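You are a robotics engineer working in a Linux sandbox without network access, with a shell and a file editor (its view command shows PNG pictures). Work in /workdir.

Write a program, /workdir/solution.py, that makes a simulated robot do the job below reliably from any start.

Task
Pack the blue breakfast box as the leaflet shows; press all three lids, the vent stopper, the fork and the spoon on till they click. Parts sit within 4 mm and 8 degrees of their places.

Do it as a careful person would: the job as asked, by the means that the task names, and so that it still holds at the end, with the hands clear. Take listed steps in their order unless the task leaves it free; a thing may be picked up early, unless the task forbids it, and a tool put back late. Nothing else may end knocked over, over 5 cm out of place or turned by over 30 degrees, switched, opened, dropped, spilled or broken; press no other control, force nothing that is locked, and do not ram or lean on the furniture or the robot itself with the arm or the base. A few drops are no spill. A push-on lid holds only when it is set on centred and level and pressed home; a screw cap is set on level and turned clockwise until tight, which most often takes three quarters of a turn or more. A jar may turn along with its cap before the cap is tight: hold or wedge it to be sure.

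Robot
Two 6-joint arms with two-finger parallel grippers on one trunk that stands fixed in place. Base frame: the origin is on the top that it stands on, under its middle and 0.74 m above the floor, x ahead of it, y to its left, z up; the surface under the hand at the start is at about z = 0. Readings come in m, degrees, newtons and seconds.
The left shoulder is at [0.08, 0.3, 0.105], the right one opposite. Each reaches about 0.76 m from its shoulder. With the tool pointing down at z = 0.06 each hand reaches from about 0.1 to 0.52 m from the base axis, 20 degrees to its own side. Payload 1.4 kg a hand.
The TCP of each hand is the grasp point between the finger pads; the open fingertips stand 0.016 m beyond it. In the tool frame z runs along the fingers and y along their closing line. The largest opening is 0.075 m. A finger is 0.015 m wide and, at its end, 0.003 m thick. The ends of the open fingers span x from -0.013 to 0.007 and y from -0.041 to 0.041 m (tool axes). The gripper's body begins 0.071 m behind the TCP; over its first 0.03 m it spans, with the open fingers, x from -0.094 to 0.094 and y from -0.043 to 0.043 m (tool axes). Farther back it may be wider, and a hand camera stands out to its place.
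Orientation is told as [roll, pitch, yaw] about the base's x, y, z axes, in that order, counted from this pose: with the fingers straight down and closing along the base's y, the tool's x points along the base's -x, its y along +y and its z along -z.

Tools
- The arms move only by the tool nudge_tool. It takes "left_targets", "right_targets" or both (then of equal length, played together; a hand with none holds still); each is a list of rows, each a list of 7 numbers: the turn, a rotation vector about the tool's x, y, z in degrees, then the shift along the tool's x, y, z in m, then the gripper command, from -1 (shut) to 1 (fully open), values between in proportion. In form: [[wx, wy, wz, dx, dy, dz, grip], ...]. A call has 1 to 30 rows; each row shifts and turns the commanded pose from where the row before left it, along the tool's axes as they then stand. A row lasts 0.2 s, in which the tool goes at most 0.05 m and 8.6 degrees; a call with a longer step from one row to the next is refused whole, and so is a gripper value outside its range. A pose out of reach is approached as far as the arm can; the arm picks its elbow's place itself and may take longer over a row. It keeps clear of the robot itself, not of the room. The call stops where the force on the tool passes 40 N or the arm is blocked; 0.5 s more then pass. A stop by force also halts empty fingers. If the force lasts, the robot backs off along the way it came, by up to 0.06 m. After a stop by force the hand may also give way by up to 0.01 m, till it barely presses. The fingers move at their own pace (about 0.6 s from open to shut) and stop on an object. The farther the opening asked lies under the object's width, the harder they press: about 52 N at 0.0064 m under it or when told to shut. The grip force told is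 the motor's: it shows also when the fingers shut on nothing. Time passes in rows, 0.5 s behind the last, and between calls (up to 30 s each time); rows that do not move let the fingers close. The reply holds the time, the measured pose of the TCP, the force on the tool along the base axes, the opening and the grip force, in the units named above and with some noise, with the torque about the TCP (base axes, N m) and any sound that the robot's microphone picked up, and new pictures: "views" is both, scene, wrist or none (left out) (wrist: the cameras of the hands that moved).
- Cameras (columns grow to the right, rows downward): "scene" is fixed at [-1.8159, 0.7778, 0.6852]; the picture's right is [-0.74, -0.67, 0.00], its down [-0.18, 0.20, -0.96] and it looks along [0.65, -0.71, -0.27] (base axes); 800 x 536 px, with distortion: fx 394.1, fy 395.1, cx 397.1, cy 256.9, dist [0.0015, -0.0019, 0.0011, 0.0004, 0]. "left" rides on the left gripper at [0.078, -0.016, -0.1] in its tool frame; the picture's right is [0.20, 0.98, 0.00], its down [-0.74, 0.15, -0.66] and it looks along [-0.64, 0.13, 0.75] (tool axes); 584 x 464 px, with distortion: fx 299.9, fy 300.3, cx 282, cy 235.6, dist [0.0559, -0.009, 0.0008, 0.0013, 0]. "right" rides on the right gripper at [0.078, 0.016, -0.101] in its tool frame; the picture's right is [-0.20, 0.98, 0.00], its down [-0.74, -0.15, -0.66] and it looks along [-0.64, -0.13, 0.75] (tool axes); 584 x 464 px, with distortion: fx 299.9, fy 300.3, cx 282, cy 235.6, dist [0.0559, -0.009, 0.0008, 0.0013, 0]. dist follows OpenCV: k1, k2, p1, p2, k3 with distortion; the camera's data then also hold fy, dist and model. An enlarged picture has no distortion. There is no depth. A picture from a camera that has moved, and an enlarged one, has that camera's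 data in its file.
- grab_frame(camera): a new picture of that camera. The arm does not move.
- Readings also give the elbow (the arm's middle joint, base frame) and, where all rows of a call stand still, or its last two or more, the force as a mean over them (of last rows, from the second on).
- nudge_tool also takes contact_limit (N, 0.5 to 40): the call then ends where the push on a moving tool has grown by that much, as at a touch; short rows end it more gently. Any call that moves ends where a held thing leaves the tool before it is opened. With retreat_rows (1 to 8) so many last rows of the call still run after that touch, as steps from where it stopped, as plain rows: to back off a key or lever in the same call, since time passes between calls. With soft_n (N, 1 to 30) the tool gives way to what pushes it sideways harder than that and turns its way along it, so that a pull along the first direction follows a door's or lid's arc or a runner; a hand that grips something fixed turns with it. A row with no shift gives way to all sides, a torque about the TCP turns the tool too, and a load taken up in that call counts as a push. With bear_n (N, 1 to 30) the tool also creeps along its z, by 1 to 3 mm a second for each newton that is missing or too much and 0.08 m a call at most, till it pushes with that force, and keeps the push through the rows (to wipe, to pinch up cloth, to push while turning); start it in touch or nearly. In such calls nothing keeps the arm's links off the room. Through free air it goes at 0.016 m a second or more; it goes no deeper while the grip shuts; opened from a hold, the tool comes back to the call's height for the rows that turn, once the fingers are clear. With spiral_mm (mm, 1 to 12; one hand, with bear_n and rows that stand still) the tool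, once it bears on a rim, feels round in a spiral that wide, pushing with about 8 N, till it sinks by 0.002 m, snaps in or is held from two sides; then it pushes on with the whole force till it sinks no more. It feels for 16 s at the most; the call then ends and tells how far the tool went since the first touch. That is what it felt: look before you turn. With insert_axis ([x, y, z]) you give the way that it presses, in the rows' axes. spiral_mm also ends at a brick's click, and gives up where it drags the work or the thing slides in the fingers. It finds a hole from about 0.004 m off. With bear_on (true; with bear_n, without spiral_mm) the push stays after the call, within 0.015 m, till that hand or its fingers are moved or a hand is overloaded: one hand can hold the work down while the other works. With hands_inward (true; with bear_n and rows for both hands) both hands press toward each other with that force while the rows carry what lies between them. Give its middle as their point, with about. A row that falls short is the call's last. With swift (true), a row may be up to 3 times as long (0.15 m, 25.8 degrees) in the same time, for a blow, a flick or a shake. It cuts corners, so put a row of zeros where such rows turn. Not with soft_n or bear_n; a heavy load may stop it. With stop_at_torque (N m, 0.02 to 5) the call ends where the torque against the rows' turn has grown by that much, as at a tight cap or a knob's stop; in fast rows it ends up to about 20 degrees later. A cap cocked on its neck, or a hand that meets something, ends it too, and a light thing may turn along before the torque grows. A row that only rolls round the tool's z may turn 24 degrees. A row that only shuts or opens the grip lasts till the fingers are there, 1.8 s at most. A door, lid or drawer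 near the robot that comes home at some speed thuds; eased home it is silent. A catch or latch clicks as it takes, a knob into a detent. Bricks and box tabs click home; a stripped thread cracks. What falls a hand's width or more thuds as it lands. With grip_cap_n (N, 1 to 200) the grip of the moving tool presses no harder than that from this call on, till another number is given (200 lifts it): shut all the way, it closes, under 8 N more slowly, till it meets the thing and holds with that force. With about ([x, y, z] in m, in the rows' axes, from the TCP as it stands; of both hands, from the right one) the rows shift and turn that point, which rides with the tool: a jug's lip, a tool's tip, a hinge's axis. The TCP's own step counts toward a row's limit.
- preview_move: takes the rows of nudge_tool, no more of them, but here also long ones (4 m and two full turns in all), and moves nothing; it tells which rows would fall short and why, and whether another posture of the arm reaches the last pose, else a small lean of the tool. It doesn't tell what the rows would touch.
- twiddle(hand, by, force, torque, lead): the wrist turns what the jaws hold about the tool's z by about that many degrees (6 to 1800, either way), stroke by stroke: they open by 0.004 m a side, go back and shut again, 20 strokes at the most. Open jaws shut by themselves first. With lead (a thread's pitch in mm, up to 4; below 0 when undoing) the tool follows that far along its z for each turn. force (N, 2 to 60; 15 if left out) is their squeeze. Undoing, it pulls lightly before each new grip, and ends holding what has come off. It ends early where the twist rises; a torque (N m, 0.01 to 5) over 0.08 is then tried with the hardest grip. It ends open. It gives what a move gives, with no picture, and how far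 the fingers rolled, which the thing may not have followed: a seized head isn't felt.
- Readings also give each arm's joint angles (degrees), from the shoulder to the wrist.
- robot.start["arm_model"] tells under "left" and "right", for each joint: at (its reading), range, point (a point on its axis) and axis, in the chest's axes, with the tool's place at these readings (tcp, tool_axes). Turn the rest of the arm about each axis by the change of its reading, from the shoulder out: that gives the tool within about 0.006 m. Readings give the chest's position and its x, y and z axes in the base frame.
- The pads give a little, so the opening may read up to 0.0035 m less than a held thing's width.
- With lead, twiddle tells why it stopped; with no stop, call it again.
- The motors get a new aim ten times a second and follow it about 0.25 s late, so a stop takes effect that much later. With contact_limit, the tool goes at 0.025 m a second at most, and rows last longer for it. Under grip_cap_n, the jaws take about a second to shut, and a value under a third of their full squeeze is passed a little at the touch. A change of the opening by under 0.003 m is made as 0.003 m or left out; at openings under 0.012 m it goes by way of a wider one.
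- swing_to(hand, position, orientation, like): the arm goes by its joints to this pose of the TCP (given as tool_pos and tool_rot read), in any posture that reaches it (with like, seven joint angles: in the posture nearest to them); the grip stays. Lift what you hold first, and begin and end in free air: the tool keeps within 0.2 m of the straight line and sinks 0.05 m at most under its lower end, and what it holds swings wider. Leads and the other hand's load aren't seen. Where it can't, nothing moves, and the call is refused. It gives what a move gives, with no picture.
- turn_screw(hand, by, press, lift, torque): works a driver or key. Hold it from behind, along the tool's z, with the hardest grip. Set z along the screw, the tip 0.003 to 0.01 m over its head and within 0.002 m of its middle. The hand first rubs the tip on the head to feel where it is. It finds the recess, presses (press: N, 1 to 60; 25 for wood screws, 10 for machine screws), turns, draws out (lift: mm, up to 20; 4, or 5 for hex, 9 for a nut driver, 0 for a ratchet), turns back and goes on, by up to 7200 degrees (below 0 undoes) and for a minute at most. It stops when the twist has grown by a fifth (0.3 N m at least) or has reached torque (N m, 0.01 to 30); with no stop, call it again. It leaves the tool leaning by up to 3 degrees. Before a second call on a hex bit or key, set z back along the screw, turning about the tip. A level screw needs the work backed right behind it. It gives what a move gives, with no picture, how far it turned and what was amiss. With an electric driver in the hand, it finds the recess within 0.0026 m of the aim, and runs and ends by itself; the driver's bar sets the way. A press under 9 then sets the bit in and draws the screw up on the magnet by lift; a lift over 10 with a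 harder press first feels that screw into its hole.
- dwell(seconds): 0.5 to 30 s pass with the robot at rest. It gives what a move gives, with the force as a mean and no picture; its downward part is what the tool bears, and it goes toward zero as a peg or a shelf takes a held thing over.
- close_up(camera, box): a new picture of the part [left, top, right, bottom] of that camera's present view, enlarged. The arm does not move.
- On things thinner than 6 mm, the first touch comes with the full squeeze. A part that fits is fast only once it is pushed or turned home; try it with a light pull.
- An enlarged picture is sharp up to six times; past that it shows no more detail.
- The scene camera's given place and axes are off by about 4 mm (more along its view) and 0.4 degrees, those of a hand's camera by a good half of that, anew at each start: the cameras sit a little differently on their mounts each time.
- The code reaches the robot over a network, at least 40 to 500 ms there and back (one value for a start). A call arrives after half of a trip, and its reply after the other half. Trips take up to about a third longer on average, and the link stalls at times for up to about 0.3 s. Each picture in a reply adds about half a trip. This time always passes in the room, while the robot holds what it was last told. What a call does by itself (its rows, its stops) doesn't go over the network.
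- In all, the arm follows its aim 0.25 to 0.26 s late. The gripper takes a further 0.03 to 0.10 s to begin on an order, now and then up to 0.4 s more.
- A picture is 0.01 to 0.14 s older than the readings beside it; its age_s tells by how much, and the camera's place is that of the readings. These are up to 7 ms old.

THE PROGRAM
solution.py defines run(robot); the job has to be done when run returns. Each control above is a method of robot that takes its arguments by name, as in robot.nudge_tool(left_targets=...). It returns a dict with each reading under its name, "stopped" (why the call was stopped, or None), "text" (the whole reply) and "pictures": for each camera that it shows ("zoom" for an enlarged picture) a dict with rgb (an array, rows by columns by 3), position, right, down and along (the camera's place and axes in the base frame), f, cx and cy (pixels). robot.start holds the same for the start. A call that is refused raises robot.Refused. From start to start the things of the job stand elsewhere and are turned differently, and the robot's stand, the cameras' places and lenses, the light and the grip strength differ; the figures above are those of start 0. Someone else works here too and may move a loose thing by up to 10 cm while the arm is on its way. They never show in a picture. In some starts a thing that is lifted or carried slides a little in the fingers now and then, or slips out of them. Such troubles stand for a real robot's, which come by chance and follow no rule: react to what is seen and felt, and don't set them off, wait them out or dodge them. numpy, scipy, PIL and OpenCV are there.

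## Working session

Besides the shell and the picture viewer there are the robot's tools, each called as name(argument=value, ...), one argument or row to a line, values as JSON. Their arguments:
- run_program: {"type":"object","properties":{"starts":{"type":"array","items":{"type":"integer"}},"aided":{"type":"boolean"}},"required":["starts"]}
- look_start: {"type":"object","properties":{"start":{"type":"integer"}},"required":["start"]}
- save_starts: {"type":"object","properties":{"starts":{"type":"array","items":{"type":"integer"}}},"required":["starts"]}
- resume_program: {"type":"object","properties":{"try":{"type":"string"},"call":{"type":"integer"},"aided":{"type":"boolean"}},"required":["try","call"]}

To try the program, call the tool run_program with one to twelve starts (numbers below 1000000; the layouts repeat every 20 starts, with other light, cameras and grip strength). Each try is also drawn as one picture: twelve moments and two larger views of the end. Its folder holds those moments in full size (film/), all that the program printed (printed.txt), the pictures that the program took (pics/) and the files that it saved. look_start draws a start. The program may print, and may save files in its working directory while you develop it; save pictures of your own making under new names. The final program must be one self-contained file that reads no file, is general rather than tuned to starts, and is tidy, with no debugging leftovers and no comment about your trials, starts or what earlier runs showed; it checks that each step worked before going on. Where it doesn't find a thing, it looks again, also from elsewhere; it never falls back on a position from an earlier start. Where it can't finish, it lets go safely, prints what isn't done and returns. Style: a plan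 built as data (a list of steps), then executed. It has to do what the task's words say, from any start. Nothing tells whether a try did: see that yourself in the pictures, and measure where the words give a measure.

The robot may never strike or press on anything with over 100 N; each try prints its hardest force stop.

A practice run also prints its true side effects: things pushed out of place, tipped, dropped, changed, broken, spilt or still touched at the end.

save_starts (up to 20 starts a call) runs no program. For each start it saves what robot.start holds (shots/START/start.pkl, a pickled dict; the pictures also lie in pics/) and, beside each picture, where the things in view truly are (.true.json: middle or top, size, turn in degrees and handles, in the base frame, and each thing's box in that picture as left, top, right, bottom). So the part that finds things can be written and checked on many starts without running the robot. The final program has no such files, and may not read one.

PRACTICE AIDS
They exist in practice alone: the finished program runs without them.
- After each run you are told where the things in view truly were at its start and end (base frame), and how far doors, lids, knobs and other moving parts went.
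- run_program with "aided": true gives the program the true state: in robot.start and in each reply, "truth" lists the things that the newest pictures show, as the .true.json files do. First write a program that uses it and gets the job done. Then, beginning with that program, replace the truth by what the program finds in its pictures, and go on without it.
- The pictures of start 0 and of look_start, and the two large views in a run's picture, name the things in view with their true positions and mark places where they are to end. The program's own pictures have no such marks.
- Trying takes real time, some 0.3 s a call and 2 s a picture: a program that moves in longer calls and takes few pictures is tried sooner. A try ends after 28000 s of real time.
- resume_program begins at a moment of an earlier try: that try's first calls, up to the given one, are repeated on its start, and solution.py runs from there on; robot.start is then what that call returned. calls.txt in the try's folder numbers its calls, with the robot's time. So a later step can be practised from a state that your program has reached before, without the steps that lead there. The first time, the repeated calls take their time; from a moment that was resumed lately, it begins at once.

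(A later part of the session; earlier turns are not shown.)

```bash
cd /workdir; cat src/d_parts.py src/d_tint.py src/e_view.py
```

```text
def slab(length, width, radius, low, high, steps=4):
    return prism(ring(length, width, radius, 0, steps=steps), low, high)


def plate(length):
    """A divider's plate, with its chamfered corners."""
    side = ((length / 2 - 2, 0), (length / 2, 2), (length / 2, 43.6), (length / 2 - 2, 45.6))
    return np.array([(x, sign * y, z) for x in (-1.5, 1.5) for sign in (1, -1) for y, z in side])


def mirrored(*solids):
    """The solids and their mirror images in y."""
    return [np.array(solid, float) * [1, side, 1] for solid in solids for side in (1, -1)]


def cuts(*levels):
    """A finger's solids from its (z, back, thickness) levels."""
    faces = [block((back, 7), (0, thickness), [z]) for z, back, thickness in levels]
    return [np.vstack(pair) for pair in zip(faces, faces[1:])]


FINGER = cuts((16, -6, 3), (-15, -33, 8.5), (-38, -54, 20), (-44, -76, 24), (-60, -98, 36), (-85, -98, 45))
FINGERS = [Shape([solid * [1, side, 1] for solid in FINGER]) for side in (1, -1)]
PALM = Shape([block((-85, 10), (-60, 60), (-100, -65))], spacing=8)
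BRACKET = Shape([block((-75, 98), (-43, 43), (-125, -85)), block((-80, -5), (-38, 38), (-205, -125))], spacing=10)
LINK = Shape([lathe((80, 0), (80, 130), steps=8)], spacing=50)
TIP = np.vstack([block((-5.6, 5.55), (37.5, 40.25), [14.75]), block((-27.6, 5.8), (37.6, 44.5), [-10.25])])
FINGERTIPS = Shape(mirrored(TIP), spacing=1.0, keep=lambda a, b: max(a[2], b[2]) > 0)


def hand_shapes(tool, opening):
    return [(FINGERS[0], tool @ shift(y=opening / 2)), (FINGERS[1], tool @ shift(y=-opening / 2)), (PALM, tool)]


BOX = Shape([block((-93, 93), (-59, 59), (0, 4)), block((93.2, 95.6), (-56, 56), (0, 56)),
             block((-95.6, -93.2), (-56, 56), (0, 56)), block((89.5, 94), (-5.5, 5.5), (0, 52)),
             *mirrored(block((-90, 90), (59.2, 61.6), (0, 56)), block((14.5, 25.5), (55.5, 60), (0, 52)),
                       *(prism([(88 * s, 59.2), (90 * s, 61.6), (95.6 * s, 56), (93.2 * s, 54)], 0, 56) for s in (1, -1)))],
            outline=[slab(191.2, 123.2, 8, 14, 56)], loops=[ring(186.4, 118.4, 5.6, 56)], spacing=4,
            keep=lambda a, b: max(a[2], b[2]) > 50)
LONG_DIVIDER = Shape([plate(116), *mirrored(block((0, 5.5), (2, 5), (0, 45)))], outline=[plate(116)])
SHORT_DIVIDER = Shape([plate(70)])
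POT = Shape([lathe((40.5, 0), (41.8, 0.8), (42.4, 35.8))], loops=[oval(38, 38, 35.8)])
POT_LID = Shape([lathe((48.3, 0), (48.3, 9.5), (47.8, 10.1), (46.8, 10.3))])
SANDWICH = Shape([np.vstack([slab(96.8, 43.3, 5, 1.5, 29.5, 2), slab(93.8, 40.3, 4, 0, 31, 2)])], smooth=True)
FORK_PRINT = np.array([(-68.5, -3.3), (19, -3.3), (35.2, -12.2), (42, -12.2), (42, 12.2), (35.2, 12.2), (19, 3.3), (-68.5, 3.3)])
LID_PLATE = slab(199.1, 131.3, 8.5, 0, 11.1)
BOX_LID = Shape([LID_PLATE, bar((-30, 30), (-6, 6), (10, 31), 1),
                 *mirrored(*(block((x - 3, x + 3), (33.7, 52.3), (11, 22)) for x in (-57, 12)))], outline=[LID_PLATE],
                loops=[oval(48.8, 29.6, 11.1, 43.9, 43), np.c_[FORK_PRINT - [0, 43], [11.1] * 8], oval(8.8, 8.8, 11.1, 74, steps=12)])
STOPPER = Shape([lathe((18.4, 5), (18.4, 15), (17.2, 16.4), (14.4, 17)), lathe((8, 0), (8, 5), steps=12)], spacing=1.5)
STEM = bar((-68.5, 20), (-6, 6), (0, 9), 0.8)
FORK = Shape([STEM, prism(np.vstack(mirrored([(19, 5, 0), (35.5, 12.2, 0), (68.5, 11, 0)])), 2.5, 6.5)],
             smooth=True, spacing=2.5, keep=lambda a, b: min(a[0], b[0]) < 60)
SPOON = Shape([STEM, np.vstack([oval(48.5, 30, 8.5, 44), oval(48.5, 30, 7, 44), oval(29, 18, 2, 44)])], smooth=True, spacing=2.5)
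BOARD = Shape([slab(300, 300, 15, 0, 10)], spacing=8, smooth=True)
LEAFLET = Shape([np.vstack([block((-96.5, 96.5), (-210, 210), [0]), block((44, 50), (-210, 210), [265])])], spacing=10)
HOLDER = Shape([block((-9, 9), (-5, 5), (0, 16))])
RAIL = Shape([block((-3, 3), (-32, 32), (-8, 0))])
POLE = Shape([lathe((120, 0), (120, 90), steps=12), lathe((90, 0), (90, 600), steps=12)], spacing=20)
FOOT = Shape([block((-45, 45), (-105, 105), (0, 22)), block((-45, 45), (-45, 45), (0, 120))], spacing=10)


@dataclass(eq=False)
class Kind:
    """What things of one kind have in common; lengths in mm.

    period: the turn after which it is the same (0 if round).
    floor, level: the usual height of its underside, and the height over that at which it is looked for.
    lean: how far it may lean, in degrees.
    reach: how far from a first guess its edges are looked for.
    marks: pairs of points that differ in lightness unless it is half a turn off.
    lies: how it rests when tipped over.
    grips: where the fingertips go, the turn of their closing line from y (None: any) and the width there.
    squeeze, give: the grip's force in N, and how much narrower that makes it.
    stands: the fixtures that it rests in at first.
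    """
    shape: Shape
    period: float
    floor: float
    level: float
    grips: tuple = ()
    squeeze: float = 200
    give: float = 2
    lean: float = 0.3
    reach: float = 12
    marks: tuple = ()
    lies: tuple = ()
    stands: tuple = ()


def streak(start, end, aside):
    """Points along a line, each paired with one beside it."""
    line = np.linspace(start, end, 8)
    return np.stack([line, line + aside], axis=1) * MM


HALF, WHOLE = np.pi, 2 * np.pi
SLOTS = [streak((91, 0, 25), (91, 0, 50), (0, aside, 0)) for aside in (14, -14)] + [
    streak((20, y, 25), (20, y, 50), (aside, 0, 0)) for y in (-57, 57) for aside in (14, -14)]
RIBS = [streak((3.5, y, 45), (5, y, 45), (0, 4 * y, 0)) for y in (-3.5, 3.5)]
PRINTS = [streak((30, 43, 11), (58, 43, 11), (0, -21, 0)), streak((72, 0, 11), (76, 0, 11), (0, 12, 0))]
CUTLERY_GRIPS = [((-20, 0, z), 0, 12) for z in (0, 3)]
RAILS = [(RAIL, shift(x * MM)) for x in (-55, 15)]
KINDS = {
    'leaflet': Kind(LEAFLET, HALF, 0, 0, reach=25),
    'board': Kind(BOARD, HALF / 2, 0, 10),
    'box': Kind(BOX, WHOLE, 0, 40, marks=SLOTS),
    'long divider': Kind(LONG_DIVIDER, WHOLE, 10, 45, [((0, y, 31), 90, 3) for y in (-22, 22)], reach=3, marks=RIBS,
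                         stands=[(HOLDER, shift(y=y * MM)) for y in (-35, 35)]),
    'short divider': Kind(SHORT_DIVIDER, HALF, 10, 45, [((0, y, 31), 90, 3) for y in (0, -10, 10)], reach=3,
                          stands=[(HOLDER, shift(y=y * MM)) for y in (-21, 21)]),
    'pot': Kind(POT, 0, 5, 20, [((0, 0, 23), None, 41)], 10, lean=8, lies=[shift(-18 * MM, 0, 21 * MM) @ spin(1, HALF / 2)]),
    'pot lid': Kind(POT_LID, 0, 5, 7, [((0, 0, 3.5), None, 48)], lean=8),
    'sandwich': Kind(SANDWICH, HALF, 5, 25, [((x, 0, 21), 0, 43) for x in (0, -10, 10)], 4, 9, lean=8),
    'box lid': Kind(BOX_LID, WHOLE, 8, 10, [((0, 0, 15), 0, 12)], lean=4, marks=PRINTS),
    'stopper': Kind(STOPPER, 0, 2, 12, [((0, 0, 8), None, 18)], lean=8, reach=8),
    'fork': Kind(FORK, WHOLE, 18, 5, CUTLERY_GRIPS, lean=1, stands=RAILS),
    'spoon': Kind(SPOON, WHOLE, 18, 5, CUTLERY_GRIPS, lean=1, stands=RAILS),
}


# ------------------------------------------------------------------- colours

GREYS = ('dark', 'grey', 'pale', 'white')


def is_wood(rgb):
    red, green, blue = np.moveaxis(rgb.astype(np.float32) + 1, -1, 0)
    return (red > 1.2 * blue) & (red < 2.6 * blue) & (green > 0.55 * red) & (green < 0.92 * red) & (red > 50)


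def likeness(rgb, wood, colour):
    """How much each pixel looks like the colour, judged against the wood in the same camera."""
    r, g, b = np.moveaxis(np.log((cv2.GaussianBlur(rgb, (0, 0), 0.7) + np.float32(4)) / np.float32(wood + 4)), -1, 0)
    red, yellow, light = r - g, g - b, g
    warm, hue = red + yellow, yellow - red
    grey = ramp(warm, -0.12, -0.25) * ramp(warm, -1.05, -0.9)
    orange = ramp(red - 0.35 * yellow, 0.08, 0.15) * ramp(red, 0.08, 0.18)
    return {
        'wood': lambda: is_wood(rgb),
        'dark': lambda: ramp(light, -0.2, -0.8),
        'grey': lambda: grey * ramp(hue, 0.45, 0.3),
        'pale': lambda: grey * ramp(light - np.minimum(warm + 0.5, 0) * 2, -0.55, -0.2),
        'white': lambda: grey * ramp(light, -0.1, 0.2),
        'ridge': lambda: grey * ramp(light - cv2.morphologyEx(light, cv2.MORPH_OPEN, np.ones((11, 11))), 0.05, 0.3),
        'warm': lambda: ramp(warm, -0.3, -0.1) * ramp(light, -1.6, -1.2),
        'blue': lambda: ramp(warm, -0.55, -0.8),
        'green': lambda: ramp(hue, 0.3, 0.55) * ramp(red, -0.08, -0.18),
        'red': lambda: ramp(hue, -0.3, -0.55),
        'orange': lambda: orange * ramp(hue, -0.38, -0.22),
        'toast': lambda: ramp(hue, 0.04, 0.12) * ramp(yellow, -0.06, 0.04) * ramp(red, -0.28, -0.18) * (1 - orange),
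    }[colour]()


# ------------------------------------------------------------------ pictures

class View:
    """An undistorted picture from a hand camera."""

    def __init__(self, model, q, opening, picture):
        self.model, self.q, self.opening = model, q, opening
        self.rgb = cv2.GaussianBlur(picture['rgb'], (0, 0), 0.6)
        self.f, self.centre = picture['f'], np.array([picture['cx'], picture['cy']])
        self.size = np.array(self.rgb.shape[1::-1])
        self.masks, self.load = {}, []
        self.place(model.tool(self.q) @ model.mount)

    def place(self, camera):
        self.camera, self.eye = camera, camera[:3, 3]
        self.tool = camera @ inverse(self.model.mount)

    def pixels(self, points):
        local = (points - self.eye) @ self.camera[:3, :3]
        return local[..., :2] / np.maximum(local[..., 2:], 1e-3) * self.f + self.centre

    def rays(self, pixels):
        """The ways to these pixels, in the camera's axes."""
        return np.c_[(pixels - self.centre) / self.f, np.ones(len(pixels))]

    def sample(self, image, points):
        """An image's values at a table of points."""
        return cv2.remap(image, self.pixels(points).astype(np.float32), None, cv2.INTER_LINEAR,
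                         borderMode=cv2.BORDER_REPLICATE)

    def shows(self, points, screens, margin=1.5 * MM):
        """Which points are in the picture and clear of the screens, given as (shape, pose)."""
        pixels = self.pixels(points)
        shown = ((pixels > 4) & (pixels < self.size - 5)).all(1)
        for shape, T in screens:
            local = inverse(T)
            shown[shown] = ~shape.hides(apply(local, self.eye)[0], apply(local, points[shown]), margin)
        return shown

    def hand(self):
        return hand_shapes(self.tool, self.opening) + self.load

    def mask(self, colour):
        """How much each pixel looks like the colour, from 0 to 1."""
        if colour not in self.masks:
            self.masks[colour] = (255 * likeness(self.rgb, self.model.wood, colour)).astype(np.uint8)
        return self.masks[colour].astype(np.float32) / 255


@dataclass
class Guess:
    """A shape's pose, with its doubt about and along the axes of a frame."""
    shape: Shape
    colour: str
    pose: np.ndarray
    doubt: np.ndarray
    frame: np.ndarray = None
    seen: float = 0.0
    match: float = 0.0
    covariance: np.ndarray = None


def doubt(lean, yaw, side, height):
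    """A doubt from its values in degrees and mm."""
    return np.array([lean * DEG, lean * DEG, yaw * DEG, side * MM, side * MM, height * MM])


def trace(view, guess, screens, reach):
    """Looks for the guess's edges within reach.

    Gives the edge points on the shape, the planes through the eye on which they
    were found, the weight and precision of each, and whether its colour is right.
    """
    shape, T = guess.shape, guess.pose
    index, outward, outer = shape.edges(apply(inverse(T), view.eye)[0], 5 / view.f)
    coarse = reach > 3 * MM
    keep = view.shows(apply(T, shape.points[index]), screens) & (outer | (not coarse))
    if keep.sum() < 3:
        return None
    index, outward, outer = index[keep], outward[keep] @ T[:3, :3].T, outer[keep]
    points, along = apply(T, shape.points[index]), shape.tangents[index] @ T[:3, :3].T
    ray = points - view.eye
    pixel = norm(ray) / view.f
    span = np.maximum(reach, 4.5 * pixel)
    steps = np.linspace(-1, 1, 29)
    lines = points[:, None] + (span[:, None] * steps)[..., None] * outward[:, None]
    colours = sum(view.sample(view.rgb, lines + side * along[:, None]).astype(np.float32)
                  for side in (-0.7 * MM, 0, 0.7 * MM)) / 3
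    like = view.sample(view.mask(guess.colour), lines)
    change = gaussian_filter1d(colours, 1.4, axis=1, order=1) / (colours.mean((1, 2), keepdims=True) + 30)
    if guess.colour not in GREYS:
        change[outer] -= 0.8 * change[outer].mean(2, keepdims=True)
    edge = norm(change)
    drop = np.maximum(-gaussian_filter1d(like, 2.0, axis=1, order=1) * 5, 0)
    signal = drop if coarse else edge
    score = signal if coarse else signal * np.where(outer[:, None], 20 + 40 * drop, 20 - 15 * drop)
    peak = (signal >= np.roll(signal, 1, 1)) & (signal > np.roll(signal, -1, 1)) & (np.abs(steps) < 0.9)
    best = (peak * score * np.exp(-1.5 * steps ** 2)).argmax(1).clip(1, len(steps) - 2)
    before, top, after = (signal[np.arange(len(best)), best + i] for i in (-1, 0, 1))
    offset = steps[best] + (after - before) / np.maximum(2 * top - before - after, 1e-6) / 28
    planes = unit(outward - (offset.clip(-1, 1) * span / (ray * ray).sum(1))[:, None] * ray)
    lengths = shape.lengths[index] * norm(np.cross(along, unit(ray)))
    found = ramp(score[np.arange(len(best)), best], 0.1, 0.5) * peak.any(1)
    precision = np.hypot(0.3 * reach, 0.6 * pixel)
    right = np.where(outer, like[:, 6:12].max(1), np.nan)
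    return shape.points[index], planes @ view.camera[:3, :3], lengths, found, precision, right


def fit(views, guesses, screens=(), reach=10 * MM, loose=(), hand=True):
    """Moves the guesses, and the loose views, until the edges lie on those seen."""
    frames = [shift(*apply(g.pose, g.shape.middle)[0]) if g.frame is None else g.frame for g in guesses]
    frames += [frames[0]] * len(loose)
    doubts = np.concatenate([g.doubt for g in guesses] + [doubt(0.3, 0.3, 3, 2)] * len(loose))
    homes = [g.pose for g in guesses] + [v.camera for v in loose]
    errors = np.zeros((len(frames), 6))
    reaches = [r for r in reach * 0.6 ** np.arange(9) if r > 1.2 * MM] + [1.2 * MM, 1 * MM]
    for reach in reaches:
        traces = []
        for view, (i, guess) in product(views, enumerate(guesses)):
            others = [(g.shape, g.pose) for g in guesses if g is not guess] + (view.hand() if hand else [])
            traces.append((view, i, trace(view, guess, others + list(screens), reach)))
        for _ in range(3):
            normal, pull = np.diag(doubts ** -2), -errors.ravel() / doubts ** 2
            tally = np.zeros((len(guesses), 4))
            for view, i, (local, planes, lengths, found, precision, right) in (t for t in traces if t[2]):
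                points, planes = apply(guesses[i].pose, local), planes @ view.camera[:3, :3].T
                miss = (planes * (points - view.eye)).sum(1)
                slope = np.zeros((len(points), len(frames), 6))
                for k, sign in [(i, 1)] + [(len(guesses) + n, -1) for n, v in enumerate(loose) if v is view]:
                    axes, origin = frames[k][:3, :3], frames[k][:3, 3] + frames[k][:3, :3] @ errors[k, 3:]
                    slope[:, k] = sign * np.c_[np.cross(points - origin, planes) @ axes, planes @ axes]
                slope = slope.reshape(len(points), -1)
                weight = found * lengths / (8 * MM) / (precision ** 2 + miss ** 2)
                normal += slope.T @ (weight[:, None] * slope)
                pull -= slope.T @ (weight * miss)
                tally[i] += [lengths.sum(), lengths @ (found * (np.abs(miss) < 2 * precision)),
                             lengths @ np.isfinite(right), np.nansum(lengths * right)]
            for k, step in enumerate(np.linalg.solve(normal, pull).reshape(-1, 6)):
                errors[k] = np.r_[rotvec(turn(step[:3]) @ turn(errors[k, :3])), errors[k, 3:] + step[3:]]
                moved = frames[k] @ untwist(errors[k]) @ inverse(frames[k]) @ homes[k]
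                if k < len(guesses):
                    guesses[k].pose = moved
                else:
                    loose[k - len(guesses)].place(moved)
    for i, (guess, (seen, found, outer, right)) in enumerate(zip(guesses, tally)):
        guess.seen, guess.match = seen, found / (seen + 1e-9) * (right + 1e-9) / (outer + 1e-9)
        guess.covariance = np.linalg.inv(normal)[6 * i:6 * i + 6, 6 * i:6 * i + 6]
```

```bash
cd /workdir; cat src/f_calib.py src/g_world.py
```

```text
# --------------------------------------------------------------- calibration

def grain(view):
    """Features of the wood: their places on the table, their rays and their descriptors."""
    size, step = 720, 1 * MM
    corner = view.eye[:2] + 0.12 * view.camera[:2, 2] - size * step / 2
    to_rays = inverse(view.camera)[:3] @ [[step, 0, corner[0]], [0, step, corner[1]], [0, 0, 0], [0, 0, 1]]
    to_pixels = np.array([[view.f, 0, view.centre[0]], [0, view.f, view.centre[1]], [0, 0, 1]]) @ to_rays
    wood = cv2.erode(is_wood(cv2.GaussianBlur(view.rgb, (0, 0), 2)).astype(np.float32), np.ones((5, 5)))
    grey, wood = (cv2.warpPerspective(image, to_pixels, (size, size), flags=cv2.INTER_CUBIC | cv2.WARP_INVERSE_MAP)
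                  for image in (np.log(view.rgb.sum(2, dtype=np.float32) + 10), wood))
    rows, columns = np.ogrid[:size, :size]
    wood = ((wood > 0.9) & (to_rays[2, 0] * columns + to_rays[2, 1] * rows + to_rays[2, 2] > 0.05)).astype(np.float32)
    grey -= cv2.GaussianBlur(grey * wood, (0, 0), 8) / (cv2.GaussianBlur(wood, (0, 0), 8) + 1e-4)
    keys, descriptors = cv2.SIFT_create(1200, contrastThreshold=0.01, edgeThreshold=14).detectAndCompute(
        np.clip(128 + 700 * grey * wood, 0, 255).astype(np.uint8), cv2.erode(wood, np.ones((7, 7))).astype(np.uint8))
    spots = np.array([k.pt for k in keys]).reshape(-1, 2)
    rays = np.c_[spots, np.ones(len(spots))] @ to_rays.T
    return spots * step + corner, rays / rays[:, 2:], descriptors


def common_grain(views):
    """Spots of the table seen twice: the numbers of the two views and the two rays."""
    features, matcher, pairs = [grain(view) for view in views], cv2.BFMatcher(), []
    for (i, first), (j, second) in combinations(enumerate(features), 2):
        near = cdist(first[0], second[0]) < 0.08
        if near.sum() < 100:
            continue
        best = matcher.knnMatch(first[2], second[2], k=2, mask=near.astype(np.uint8))
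        both = np.array([(m[0].queryIdx, m[0].trainIdx) for m in best
                         if len(m) == 2 and m[0].distance < 0.8 * m[1].distance])
        if len(both) >= 16:
            agree = cv2.findHomography(first[0][both[:, 0]], second[0][both[:, 1]], cv2.RANSAC, 1.2 * MM)[1]
            both = both[agree.ravel() > 0]
        if len(both) >= 16:
            pairs += [(i, j, first[1][a], second[1][b]) for a, b in both[::1 + len(both) // 40]]
    return [np.array(column) for column in zip(*pairs)]


def mount_by_fingers(views):
    """The mount's error as the open fingertips show it, and the root of its weight."""
    view = copy(views[0])
    view.rgb, view.masks = np.mean([v.rgb for v in views], axis=0).astype(np.uint8), {}
    tips = Guess(FINGERTIPS, 'dark', view.tool, Model.DOUBT[12:18], view.camera)
    fit([view], [tips], reach=7 * MM, hand=False)
    mount = inverse(tips.pose) @ view.camera
    weight = np.linalg.inv(tips.covariance) - np.diag(tips.doubt ** -2 * 0.999)
    return twist(inverse(view.model.told_mount) @ mount), np.linalg.cholesky(weight).T * (tips.match > 0.3)


def calibrate(sets):
    """Fits each arm's model to its set of views, so that all agree on the table's grain."""
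    views, models = sum(sets, []), [own[0].model for own in sets]
    for model, own in zip(models, sets):
        colours = np.vstack([v.rgb[::4, ::4].reshape(-1, 3) for v in own])
        model.wood = np.median(colours[is_wood(colours)], axis=0)
    fingers = [mount_by_fingers(own) for own in sets]
    first, second, first_rays, second_rays = common_grain(views) or [np.zeros(0, int)] * 2 + [np.zeros((0, 3))] * 2
    count = len(models) * len(Model.USUAL)

    def cameras(x):
        for model, errors in zip(models, x[:count].reshape(len(models), -1)):
            model.set(Model.USUAL + Model.DOUBT * errors)
        T = np.concatenate([m.tool(np.array([v.q for v in own])) @ m.mount for m, own in zip(models, sets)])
        own = x[count:].reshape(-1, 6) * doubt(0.08, 0.1, 0.4, 0.4)
        T[:, :3, :3] = Rotation.from_rotvec(own[:, :3]).as_matrix() @ T[:, :3, :3]
        T[:, :3, 3] += own[:, 3:]
        return T

    def misses(x):
        T = cameras(x)
        ways = np.einsum('nij,nj->ni', T[first, :3, :3], first_rays)
        spots = T[first, :3, 3] - ways * T[first, 2, 3:] / ways[:, 2:]
        seen = np.einsum('nji,nj->ni', T[second, :3, :3], spots - T[second, :3, 3])
        miss = (seen / seen[:, 2:] - second_rays)[:, :2].ravel() / 0.0015
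        mounts = [root @ (m.errors[12:18] - mount) for m, (mount, root) in zip(models, fingers)]
        return np.concatenate([miss / (1 + miss ** 2 / 4) ** 0.33, x, *mounts])

    x = least_squares(misses, np.zeros(count + 6 * len(views)), max_nfev=30, ftol=1e-4).x
    for view, camera in zip(views, cameras(x)):
        view.place(camera)
    return np.bincount(np.r_[first, second], minlength=len(views))


# ------------------------------------------------------------- finding things

CELL = 3 * MM
CORNER, CELLS = np.array([-0.09, -0.75]), (270, 500)
FLOORS = np.array([0, 10, 18]) * MM


@dataclass(eq=False)
class Thing:
    name: str
    kind: Kind
    colour: str
    pose: np.ndarray = None
    parent: 'Thing' = None
    lost: bool = False

    @property
    def root(self):
        return self.parent.root if self.parent else self

    @property
    def middle(self):
        return apply(self.pose, self.kind.shape.middle)[0]


def plan_map(views, colour, z):
    """How well the views agree that the colour is at height z, for each cell of the table."""
    total, weights = np.zeros((2, *CELLS[::-1]), np.float32)
    rows, columns = np.ogrid[:CELLS[1], :CELLS[0]]
    for view in views:
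        to_rays = inverse(view.camera)[:3] @ [[CELL, 0, CORNER[0]], [0, CELL, CORNER[1]], [0, 0, z], [0, 0, 1]]
        to_pixels = np.array([[view.f, 0, view.centre[0]], [0, view.f, view.centre[1]], [0, 0, 1]]) @ to_rays
        free = np.ones(view.size[::-1], np.float32)
        for shape, T in view.hand():
            for solid in shape.solids:
                cv2.fillConvexPoly(free, cv2.convexHull(view.pixels(apply(T, solid)).astype(np.int32)), 0)
        like, free = (cv2.warpPerspective(image, to_pixels, CELLS, flags=cv2.INTER_LINEAR | cv2.WARP_INVERSE_MAP)
                      for image in (cv2.blur(view.mask(colour), (3, 3)), cv2.erode(free, np.ones((7, 7)))))
        depth = to_rays[2, 0] * columns + to_rays[2, 1] * rows + to_rays[2, 2]
        away = np.hypot(columns * CELL + CORNER[0] - view.eye[0], rows * CELL + CORNER[1] - view.eye[1])
        weight = free * (depth > 0.02) / (1 + (away / 0.3) ** 4)
        total += like * weight
        weights += weight
    return total / (weights + 0.05)


def footprint(shape, T, corner=CORNER, cells=CELLS):
    """The cells that a shape covers."""
    image = np.zeros(cells[::-1], np.float32)
    for solid in [shape.corners] if shape is BOX else shape.solids:
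        outline = np.round((apply(T, solid)[:, :2] - corner) / CELL * 16).astype(np.int32)
        cv2.fillConvexPoly(image, cv2.convexHull(outline), 1, shift=4)
    return image


def seeds(votes, shape, rest, period, count):
    """The poses at which the shape's footprint fits the votes best."""
    size = int(shape.radius / CELL) + 7
    yaws = np.linspace(-period / 2, period / 2, int(period * shape.radius / (8 * MM)) + 1, endpoint=False)
    best, best_yaw = np.zeros((2, *votes.shape), np.float32)
    for yaw in yaws:
        inside = footprint(shape, spin(2, yaw) @ rest, -size * CELL, (2 * size + 1,) * 2)
        around = cv2.dilate(inside, np.ones((9, 9))) - cv2.dilate(inside, np.ones((3, 3)))
        score = cv2.filter2D(votes, -1, inside / inside.sum() - 0.7 * around / around.sum(), borderType=cv2.BORDER_CONSTANT)
        best_yaw[score > best] = yaw
        best = np.maximum(best, score)
    found, top = [], best.max()
    while len(found) < count and best.max() > max(0.15, top / 2):
        row, column = np.unravel_index(best.argmax(), best.shape)
        found.append(shift(*CORNER + CELL * np.array([column, row])) @ spin(2, best_yaw[row, column]) @ rest)
        cv2.circle(best, (int(column), int(row)), max(size // 2, 8), 0, -1)
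    return found


def nearest(views, point, count=5):
    """The views that show the point from closest by."""
    shown = [v for v in views if v.shows(point[None], [(PALM, v.tool)])[0] and norm(v.eye - point) < 0.55]
    return sorted(shown, key=lambda v: norm(v.eye - point) / v.f)[:count]


def contrast(views, marks, T, screens):
    """How much the pairs of marks differ in lightness."""
    total = 0
    for view, pairs in product(views, marks):
        points = apply(T, pairs)
        shown = view.shows(points.reshape(-1, 3), view.hand() + screens, -0.5 * MM).reshape(-1, 2).all(1)
        light = np.log(view.sample(view.rgb, points).sum(2, dtype=float) + 30)
        total += abs(shown @ (light[:, 0] - light[:, 1])) * view.f / norm(view.eye - points[0, 0])
    return total


def merit(guess):
    """A match counts for less where little of the shape was seen."""
    return guess.match * guess.seen / (guess.seen + 0.7 * guess.shape.radius)


class World:
    """The things on the table and where they are thought to be."""

    def __init__(self, things):
        self.things = {name: Thing(name, KINDS[kind], colour) for name, kind, colour in things}
        self.fixtures = []
        self.table = np.ones(CELLS[::-1], np.float32)

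    def __getitem__(self, name):
        return self.things[name]

    def shapes(self, *without):
        return self.fixtures + [(t.kind.shape, t.pose) for t in self.things.values() if t.pose is not None and t not in without]

    def family(self, thing):
        """The thing and all that is packed together with it."""
        return [other for other in self.things.values() if other.root is thing.root]

    def move(self, thing, T):
        """Gives a thing a new pose and carries its family along."""
        for other in self.family(thing):
            if other is not thing:
                other.pose = T @ inverse(thing.pose) @ other.pose
        thing.pose = T

    def tint(self, thing):
        """The colour to look for; the box's light takes the yellow out of toast."""
        local = apply(inverse(self['box'].pose), thing.middle)[0]
        return 'warm' if thing.colour == 'toast' and (np.abs(local) < [0.1, 0.07, 0.12]).all() else thing.colour

    def screens(self, *without):
        return [(shape, T) for shape, T in self.shapes(*without) if shape not in (BOARD, FOOT, HOLDER, RAIL)]

    def survey(self, views):
        """Maps the table and looks for all things that have not been found."""
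        self.bare = cv2.morphologyEx((plan_map(views, 'wood', 0) > 0.7).astype(np.uint8), cv2.MORPH_OPEN, np.ones((9, 9)))
        self.table = cv2.fillConvexPoly(np.zeros_like(self.table), cv2.convexHull(cv2.findNonZero(self.bare)), 1)
        for large, small in ((1, 0.25), (0.25, 0.1), (0.1, 0.06), (0.06, 0)):
            self.search([t for t in self.things.values() if t.pose is None and large > t.kind.shape.radius > small], views)
        self.fixtures += [(shape, t.pose @ T) for t in self.things.values() if t.pose is not None for shape, T in t.kind.stands]

    def search(self, things, views):
        """Looks all over the views for the things; gives those that were found."""
        tried = {(t.kind, t.colour): t for t in things}
        lost = [other for thing in things for other in self.family(thing)]
        tried = {key: self.candidates(thing, views, lost) for key, thing in tried.items()}
        found = {}
        for guess, thing in sorted(((g, t) for t in things for g in tried[t.kind, t.colour]), key=lambda c: -merit(c[0])):
            middle = apply(guess.pose, guess.shape.middle)
            taken = any(t.colour == thing.colour and g.shape.distance(apply(inverse(g.pose), middle))[0] < 10 * MM
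                        for t, g in found.items())
            if thing not in found and not taken and merit(guess) > 0.25:
                found[thing] = guess
                self.move(thing, self.way_round(thing, guess.pose, views))
        for thing in found:
            guess = self.measure(thing, views, thing.pose, 3 * MM, self.family(thing))
            self.move(thing, (guess if thing.parent else self.settle(thing, views, guess)).pose)
        return list(found)

    def way_round(self, thing, T, views):
        """T or T half a turn round, whichever the thing's marks speak for."""
        ways = [T, T @ spin(2, HALF)] if thing.kind.marks else [T]
        if len(self.family(thing)) > 1:
            return max(ways, key=lambda T: T[:3, 0] @ thing.pose[:3, 0])
        near = nearest(views, apply(T, thing.kind.shape.middle)[0], 8)
        return max(ways, key=lambda T: contrast(near, thing.kind.marks, T, []))

    def candidates(self, thing, views, lost):
        kind = thing.kind
        floor = thing.pose[2, 3] if thing.parent else kind.floor * MM
        votes = plan_map(views, 'ridge' if kind.reach < 5 else thing.colour, floor + kind.level * MM) * self.table
        for other in self.things.values():
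            if other not in lost and other.pose is not None and other.kind.shape is not BOARD:
                if other.colour == thing.colour or other.kind.shape is LEAFLET:
                    votes *= 1 - cv2.dilate(footprint(other.kind.shape, other.pose), np.ones((5, 5)))
        rests = [(np.eye(4), HALF if kind.marks else kind.period)] + [(T, WHOLE) for T in kind.lies]
        return [self.measure(thing, views, shift(z=floor) @ T, kind.reach * MM, lost)
                for rest, period in rests for T in seeds(votes, kind.shape, rest, period, 3)]

    def measure(self, thing, views, T, reach, without):
        """Fits a thing to the views, beginning at the pose T."""
        kind = thing.kind
        guess = Guess(kind.shape, thing.colour, T, doubt(kind.lean, 10, 20, 1 + min(kind.lean * 2, 5)))
        near = views if kind.shape.radius > 0.2 else nearest(views, apply(T, kind.shape.middle)[0])
        fit(near, [guess], self.screens(*without), reach)
        return guess

    def settle(self, thing, views, guess):
        """The guess laid flat on the nearest floor, if that fits the views about as well."""
        shape = thing.kind.shape
        rest = min((np.eye(4), *thing.kind.lies), key=lambda rest: lean_of(guess.pose @ inverse(rest)))
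        T = spin(2, yaw_of(guess.pose @ inverse(rest))) @ rest
        offset = apply(guess.pose, shape.middle)[0] - apply(T, shape.middle)[0]
        offset[2] = FLOORS[np.abs(FLOORS - offset[2]).argmin()]
        flat = Guess(shape, thing.colour, shift(*offset) @ T, doubt(0.05, 5, 5, 0.3))
        fit(nearest(views, thing.middle), [flat], self.screens(thing), 3 * MM)
        return flat if flat.match > guess.match - 0.04 and shape.radius < 0.2 else guess

    def spots(self, thing):
        """Poses in which a thing could be set down on a free, flat piece of the table or a board."""
        shape, size = thing.kind.shape, int(thing.kind.shape.radius / CELL) + 8
        boards = sum(footprint(*item) for item in self.shapes() if item[0] is BOARD) > 0
        free = sum(footprint(*item) for item in self.shapes(thing) if item[0] is not BOARD) == 0
        found = []
        for T in spin(2, np.arange(0, thing.kind.period or 0.1, 30 * DEG)):
            room = cv2.dilate(footprint(shape, T, -size * CELL, (2 * size + 1,) * 2), np.ones((9, 9))).astype(np.uint8)
            for floor, cells in zip(FLOORS, (~boards & (self.bare > 0), boards)):
                fits = cv2.erode((cells & free).astype(np.uint8), room)[::8, ::8]
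                found += [shift(*CORNER + 8 * CELL * cell, floor) @ T for cell in np.argwhere(fits.T)]
        return np.array(found).reshape(-1, 4, 4)
```

```bash
cd /workdir; cat src/h_arm.py src/i_holds.py
```

```text
# -------------------------------------------------------------------- moving

OPEN = 0.075
FINGER_SKIN = FINGERS[0].skin(3 * MM)
BODY_SKIN = np.vstack([PALM.skin(15 * MM), BRACKET.skin(15 * MM)])
LINK_SKIN = LINK.skin(30 * MM)
CARRY = np.radians([-18, 100, 84])


def gaps(points, shapes, limit, table=True):
    """For each set of points, its least distance from the table and the shapes, up to a limit."""
    least = np.minimum(points[..., 2] + (not table), limit)
    low, high = points.min((0, 1)) - limit, points.max((0, 1)) + limit
    for shape, T in shapes:
        corners = apply(T, shape.corners)
        if (corners.min(0) < high).all() and (corners.max(0) > low).all():
            local = apply(inverse(T), points)
            near = ((local > shape.low - limit) & (local < shape.high + limit)).all(-1)
            least[near] = np.minimum(least[near], shape.distance(local[near]))
    return least.min(1)


class Arm:
    """One arm. Poses are true poses of the tool, as the calibrated model gives them."""

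    def __init__(self, robot, hand):
        self.robot, self.hand = robot, hand
        self.model = Model(robot.start, hand)
        self.reply = robot.start
        self.aim, self.opening = read_pose(robot.start, hand), OPEN
        self.held, self.in_hand, self.gripped, self.snapped = None, None, 0.0, False
        picture = robot.start['pictures'][hand]
        self.size, self.f = np.array(picture['rgb'].shape[1::-1]), picture['f']

    def reading(self, name):
        return self.reply[f'{self.hand}_{name}']

    @property
    def q(self):
        return self.model.chain.solve(read_pose(self.reply, self.hand))

    @property
    def tool(self):
        return self.model.tool(self.q)

    def links(self, q):
        """The poses of the pieces that make up the arm from the shoulder to the wrist."""
        shoulder, elbow, end = (self.model.foot @ T for T in self.model.chain.frames(q)[:3])
        return [shoulder @ shift(z=0.15), elbow, elbow @ shift(z=0.14), end @ shift(z=-0.02)]

    def shapes(self, q=None):
        """The shapes of the arm and its load, now or in the posture q."""
        q = self.q if q is None else q
        tool = self.model.tool(q)
        load = [(self.held.kind.shape, tool @ self.in_hand)] if self.held else []
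        return hand_shapes(tool, self.reading('width')) + [(BRACKET, tool)] + [(LINK, T) for T in self.links(q)] + load

    def skin(self, q, opening, load=()):
        """Points on the arm, and on its load, for each posture."""
        finger = FINGER_SKIN + [0, opening / 2, 0]
        hand = np.vstack([finger, finger * [1, -1, 1], BODY_SKIN, *load])
        return np.concatenate([apply(self.model.tool(q), hand)] + [apply(T, LINK_SKIN) for T in self.links(q)], axis=1)

    def margin(self, q):
        """How far the joints are from their limits, and the elbow from straight."""
        low, high = self.model.chain.limits.T
        straight = q[..., 2] - self.model.chain.crank - 20 * DEG
        return np.nan_to_num(np.minimum(np.minimum(q - low, high - q).min(-1), straight), nan=-1)

    def send(self, path, touching=False, **options):
        """Leads the tool through read poses; gives why it was stopped, if it was.

        In free air the steps count from where the tool is, which makes up for its sag;
        in touch they count from where it was last aimed.
        """
        rows, last = [], self.aim if touching else read_pose(self.reply, self.hand)
        for T in path:
            whole = twist(inverse(last) @ T)
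            count = int(max(norm(whole[:3]) / (8 * DEG), norm(whole[3:]) / 0.045)) + 1
            for i in range(count):
                step = twist(inverse(untwist(whole * i / count)) @ untwist(whole * (i + 1) / count))
                rows.append([*np.degrees(step[:3]).tolist(), *step[3:].tolist(), 2 * min(self.opening / OPEN, 1) - 1])
            last = T
        for i in range(0, len(rows), 30):
            self.reply = self.robot.nudge_tool(**{self.hand + '_targets': rows[i:i + 30]}, **options)
            self.snapped |= any(word in str(self.reply.get('heard')) for word in ('snap', 'click'))
            self.aim = read_pose(self.reply, self.hand) if self.reply['stopped'] else last
            if self.held and self.reading('width') < self.gripped - min(self.held.kind.give * MM + 4 * MM, 0.7 * self.gripped):
                self.held.pose, self.held.lost, self.held = self.tool @ self.in_hand, True, None
                raise Setback('the hand is empty')
            if self.reply['stopped']:
                return self.reply['stopped']

    def follow(self, joints, **options):
        if (self.margin(joints) < -15 * DEG).any():
            raise Setback('a pose is out of reach')
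        return self.send(self.model.chain.forward(joints), **options)

    def grip(self, opening, **options):
        self.opening = opening
        return self.send([self.aim], touching=True, **options)

    def height_over(self, T):
        return self.tool[2, 3] - T[2, 3]

    def plumb(self, T, step=5 * MM, **options):
        """Moves the tool onto the vertical through T, and then along it to T."""
        height = self.height_over(T)
        heights = np.linspace(height, 0, int(abs(height) / step) + 2)[1:]
        return self.follow(self.model.joints(np.array([shift(z=z) @ T for z in heights])), **options)

    def rise(self, height):
        """Lifts the tool straight up, as far as the joints let it."""
        heights = [z for z in np.arange(height, 0, -5 * MM) if self.margin(self.model.joints(shift(z=z) @ self.tool)) > -2 * DEG]
        if heights:
            self.plumb(shift(z=heights[0]) @ self.tool, 12 * MM)

    def lower(self, T, *pauses):
        """Lowers the tool gently onto T, setting it in line at each pause; gives how far above T it ends.

        Friction can stop the arm too, so a stop counts only if a short push gets no further.
        """
        for pause in [p for p in pauses if p < self.height_over(T) - 1 * MM] + [0]:
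            goal = shift(z=pause) @ T
            while self.plumb(goal, contact_limit=15) and self.height_over(goal) > 2 * MM:
                before = self.height_over(goal)
                self.plumb(shift(z=max(before - 6 * MM, 0)) @ goal)
                if before - self.height_over(goal) < 2.5 * MM or self.height_over(goal) < 2 * MM:
                    break
            if self.height_over(goal) > 3 * MM:
                self.ease()
                break
        return self.height_over(T)

    def press(self):
        """Pushes the load straight down, harder and harder, until it snaps in."""
        q, chain, aim = self.q, self.model.chain, self.aim
        wind_up = chain.wind_up(q, self.in_hand[:3, 3])
        for force in range(10, 71, 5):
            if self.snapped or self.send([chain.forward(q + force * wind_up)] * 2, touching=True):
                break
            note('press', force, twist(inverse(chain.forward(q)) @ chain.forward(self.q)))
            if self.reading('ft_force')[2] > 36:
                break
        self.ease()

    def ease(self):
        """Takes the push off."""
        self.send([read_pose(self.reply, self.hand)] * 2, touching=True)

    def roomiest(self, T, width, shapes):
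        """The opening at which the fingers, with the tool at T, are farthest from both a part and the shapes."""
        plays = np.arange(1.5, 7, 0.5) * MM
        fingers = np.array([FINGER_SKIN + [0, width / 2 + play, 0] for play in plays])
        room = gaps(apply(T, np.concatenate([fingers, fingers * [1, -1, 1]], axis=1)), shapes, 8 * MM, table=False)
        return max(width + 2 * plays[np.minimum(room, plays).argmax()], 12.5 * MM)

    def route(self, goal, shapes):
        """A way through joint space that keeps clear of the shapes, lifted as far as that takes."""
        load = [apply(self.in_hand, self.held.kind.shape.skin(10 * MM))] if self.held else []
        start, routes = self.q, []
        for lift in (0, 0.1, 0.2, 0.35, 0.6, 1):
            corners = np.array([start, start, goal, goal])
            corners[1:3, 1:4] += lift * (CARRY - corners[1:3, 1:4])
            path = np.vstack([np.linspace(a, b, int(np.abs(b - a).max() / 0.09) + 2)[1:]
                              for a, b in zip(corners, corners[1:]) if (a != b).any()])
            room = gaps(self.skin(np.vstack([start, path]), max(self.opening, self.reading('width')), load), shapes, 30 * MM)
            steps = np.arange(len(room))
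            wanted = np.minimum(np.minimum(room[0] + 4 * MM * steps, room[-1] + 4 * MM * steps[::-1]), 28 * MM)
            routes.append(((room - wanted).min() + 3 * MM, path))
            if routes[-1][0] > 0:
                return path
        return max(routes, key=lambda route: route[0])[1]

    def look(self, points=None):
        """A picture, enlarged to the points if there are any."""
        low, high = np.zeros(2), self.size
        if points is not None:
            local = apply(inverse(self.tool @ self.model.mount), points)
            pixels = local[:, :2] / local[:, 2:].clip(1e-3) * self.f + self.size / 2
            half = self.size * np.clip((np.ptp(pixels, axis=0) / self.size).max() / 2 + 0.06, 0.15, 0.5)
            middle = np.clip((pixels.min(0) + pixels.max(0)) / 2, half, self.size - half)
            low, high = middle - half, middle + half
        picture = self.robot.close_up(camera=self.hand, box=np.r_[low, high].astype(int).tolist())['pictures']['zoom']
        return View(self.model, self.q, self.reading('width'), picture)


# ---------------------------------------------------------- choosing a hold

PITCHES = np.radians([0, -10, 10, -20, 20, -30, 30, -45, 45])
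ROUND = np.arange(24) * 15 * DEG
HOVER, PLAY = 60 * MM, 3 * MM
RELAY = 3.0


@dataclass
class Carry:
    """How an arm takes a part somewhere: the tool's pose on the part, and the part's new pose."""
    cost: float
    arm: Arm = None
    hold: np.ndarray = None
    width: float = 0.0
    seat: np.ndarray = None
    relay: bool = False


def holds(kind):
    """The poses of the tool on a part, with the width and the cost of each."""
    found = []
    for rank, (tip, line, width) in enumerate(kind.grips):
        for yaw, pitch in product(ROUND if line is None else line * DEG + np.array([0, HALF]), PITCHES):
            low_corner = shift(np.clip(pitch / (20 * DEG), -1, 1) * 4 * MM, 0, -16 * MM)
            found.append((shift(*np.array(tip) * MM) @ spin(2, yaw) @ DOWN @ spin(1, pitch) @ low_corner, width * MM, 0.1 * (rank > 0)))
    return [np.array(column) for column in zip(*found)]


def alike(kind, T):
    """The poses that are as good as T."""
    return T @ spin(2, np.arange(0, WHOLE - 0.01, kind.period) if kind.period else ROUND)


def reach_cost(arm, tools, rise):
    """The cost of coming down on each tool pose from rise above; inf where the joints can't."""
    margin = np.minimum(arm.margin(arm.model.joints(tools)), arm.margin(arm.model.joints(shift(z=rise) @ tools)))
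    slant = np.arccos(np.clip(-tools[..., 2, 2], -1, 1))
    cost = (slant / (25 * DEG)) ** 2 + 0.6 * ramp(tools[..., 2, 0], 0, -0.5) + 2 * ramp(margin, 12 * DEG, 0) ** 2
    return np.where((margin > 3 * DEG) & (slant < 60 * DEG), cost, np.inf)


def strain(arm, tools, opening, rise, shapes):
    """The cost of reaching each tool pose, and of the little room that the hand has there."""
    flat = tools.reshape(-1, 4, 4)
    _, first, back = np.unique(flat.reshape(-1, 16).round(4) + 0.0, axis=0, return_index=True, return_inverse=True)
    cost = reach_cost(arm, flat[first], rise)
    able = np.flatnonzero(np.isfinite(cost))
    for some in np.array_split(able, len(able) // 40 + 1) if len(able) else ():
        room = gaps(arm.skin(arm.model.joints(flat[first[some]]), opening), shapes, 8 * MM)
        cost[some] += np.where(room > 0, 3 * ramp(room, 4 * MM, 0) ** 2 + 0.4 * ramp(room, 8 * MM, 4 * MM), np.inf)
    return cost[back].reshape(tools.shape[:-2])


def choose_carry(world, arms, thing, goal, rise, tried):
    """The best way to take a part to its goal, or else to a spot from which it can be taken there.

    Holds like those that were tried in vain cost more.
    """
    grips, widths, ranks = holds(thing.kind)
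    goals, width = alike(thing.kind, goal), widths[0]
    picks = [strain(arm, thing.pose @ grips, width + 2 * PLAY, HOVER, world.shapes()) + ranks for arm in arms]
    puts = [strain(arm, goals[:, None] @ grips, width + 2 * MM - thing.kind.give * MM / 2, rise, world.shapes(thing)) for arm in arms]
    for carry in tried:
        picks[arms.index(carry.arm)] += 1.5 * ramp(norm(rotvec(inverse(carry.hold) @ grips)), 90 * DEG, 0)
    carries = []
    for arm, pick, put in zip(arms, picks, puts):
        way, grip = np.unravel_index((pick + put).argmin(), put.shape)
        carries.append(Carry(pick[grip] + put[way, grip], arm, grips[grip], width, goals[way]))
    direct = min(carries, key=lambda carry: carry.cost)
    if direct.cost < min(map(np.min, picks)) + min(map(np.min, puts)) + RELAY or thing.kind.shape in (LONG_DIVIDER, SHORT_DIVIDER):
        return direct
    spots = world.spots(thing)
    spots = spots[np.argsort(norm(spots[:, :2, 3] - goal[:2, 3]))[:600]]
    spots = spots[::1 + len(spots) // 150]
    rough = [reach_cost(arm, spots[:, None] @ grips, HOVER) for arm in arms]
    if not thing.kind.period:
        rough = [np.tile(cost.reshape(len(spots), len(ROUND), -1).min(1), len(ROUND)) for cost in rough]
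    rough = (np.min([(cost + pick).min(1) for cost, pick in zip(rough, picks)], axis=0)
             + np.min([(cost + put.min(0)).min(1) for cost, put in zip(rough, puts)], axis=0))
    for spot in spots[np.argsort(rough)[:6]]:
        ways = alike(thing.kind, spot)
        there = [strain(arm, ways[:, None] @ grips, width + 2 * PLAY, HOVER, world.shapes(thing)) for arm in arms]
        onward = min((cost + put.min(0)).min() for cost, put in zip(there, puts))
        for arm, pick, put in zip(arms, picks, there):
            way, grip = np.unravel_index((pick + put).argmin(), put.shape)
            carries.append(Carry(pick[grip] + put[way, grip] + onward + RELAY / 2, arm, grips[grip], width, ways[way], True))
    return min(carries, key=lambda carry: carry.cost)
```

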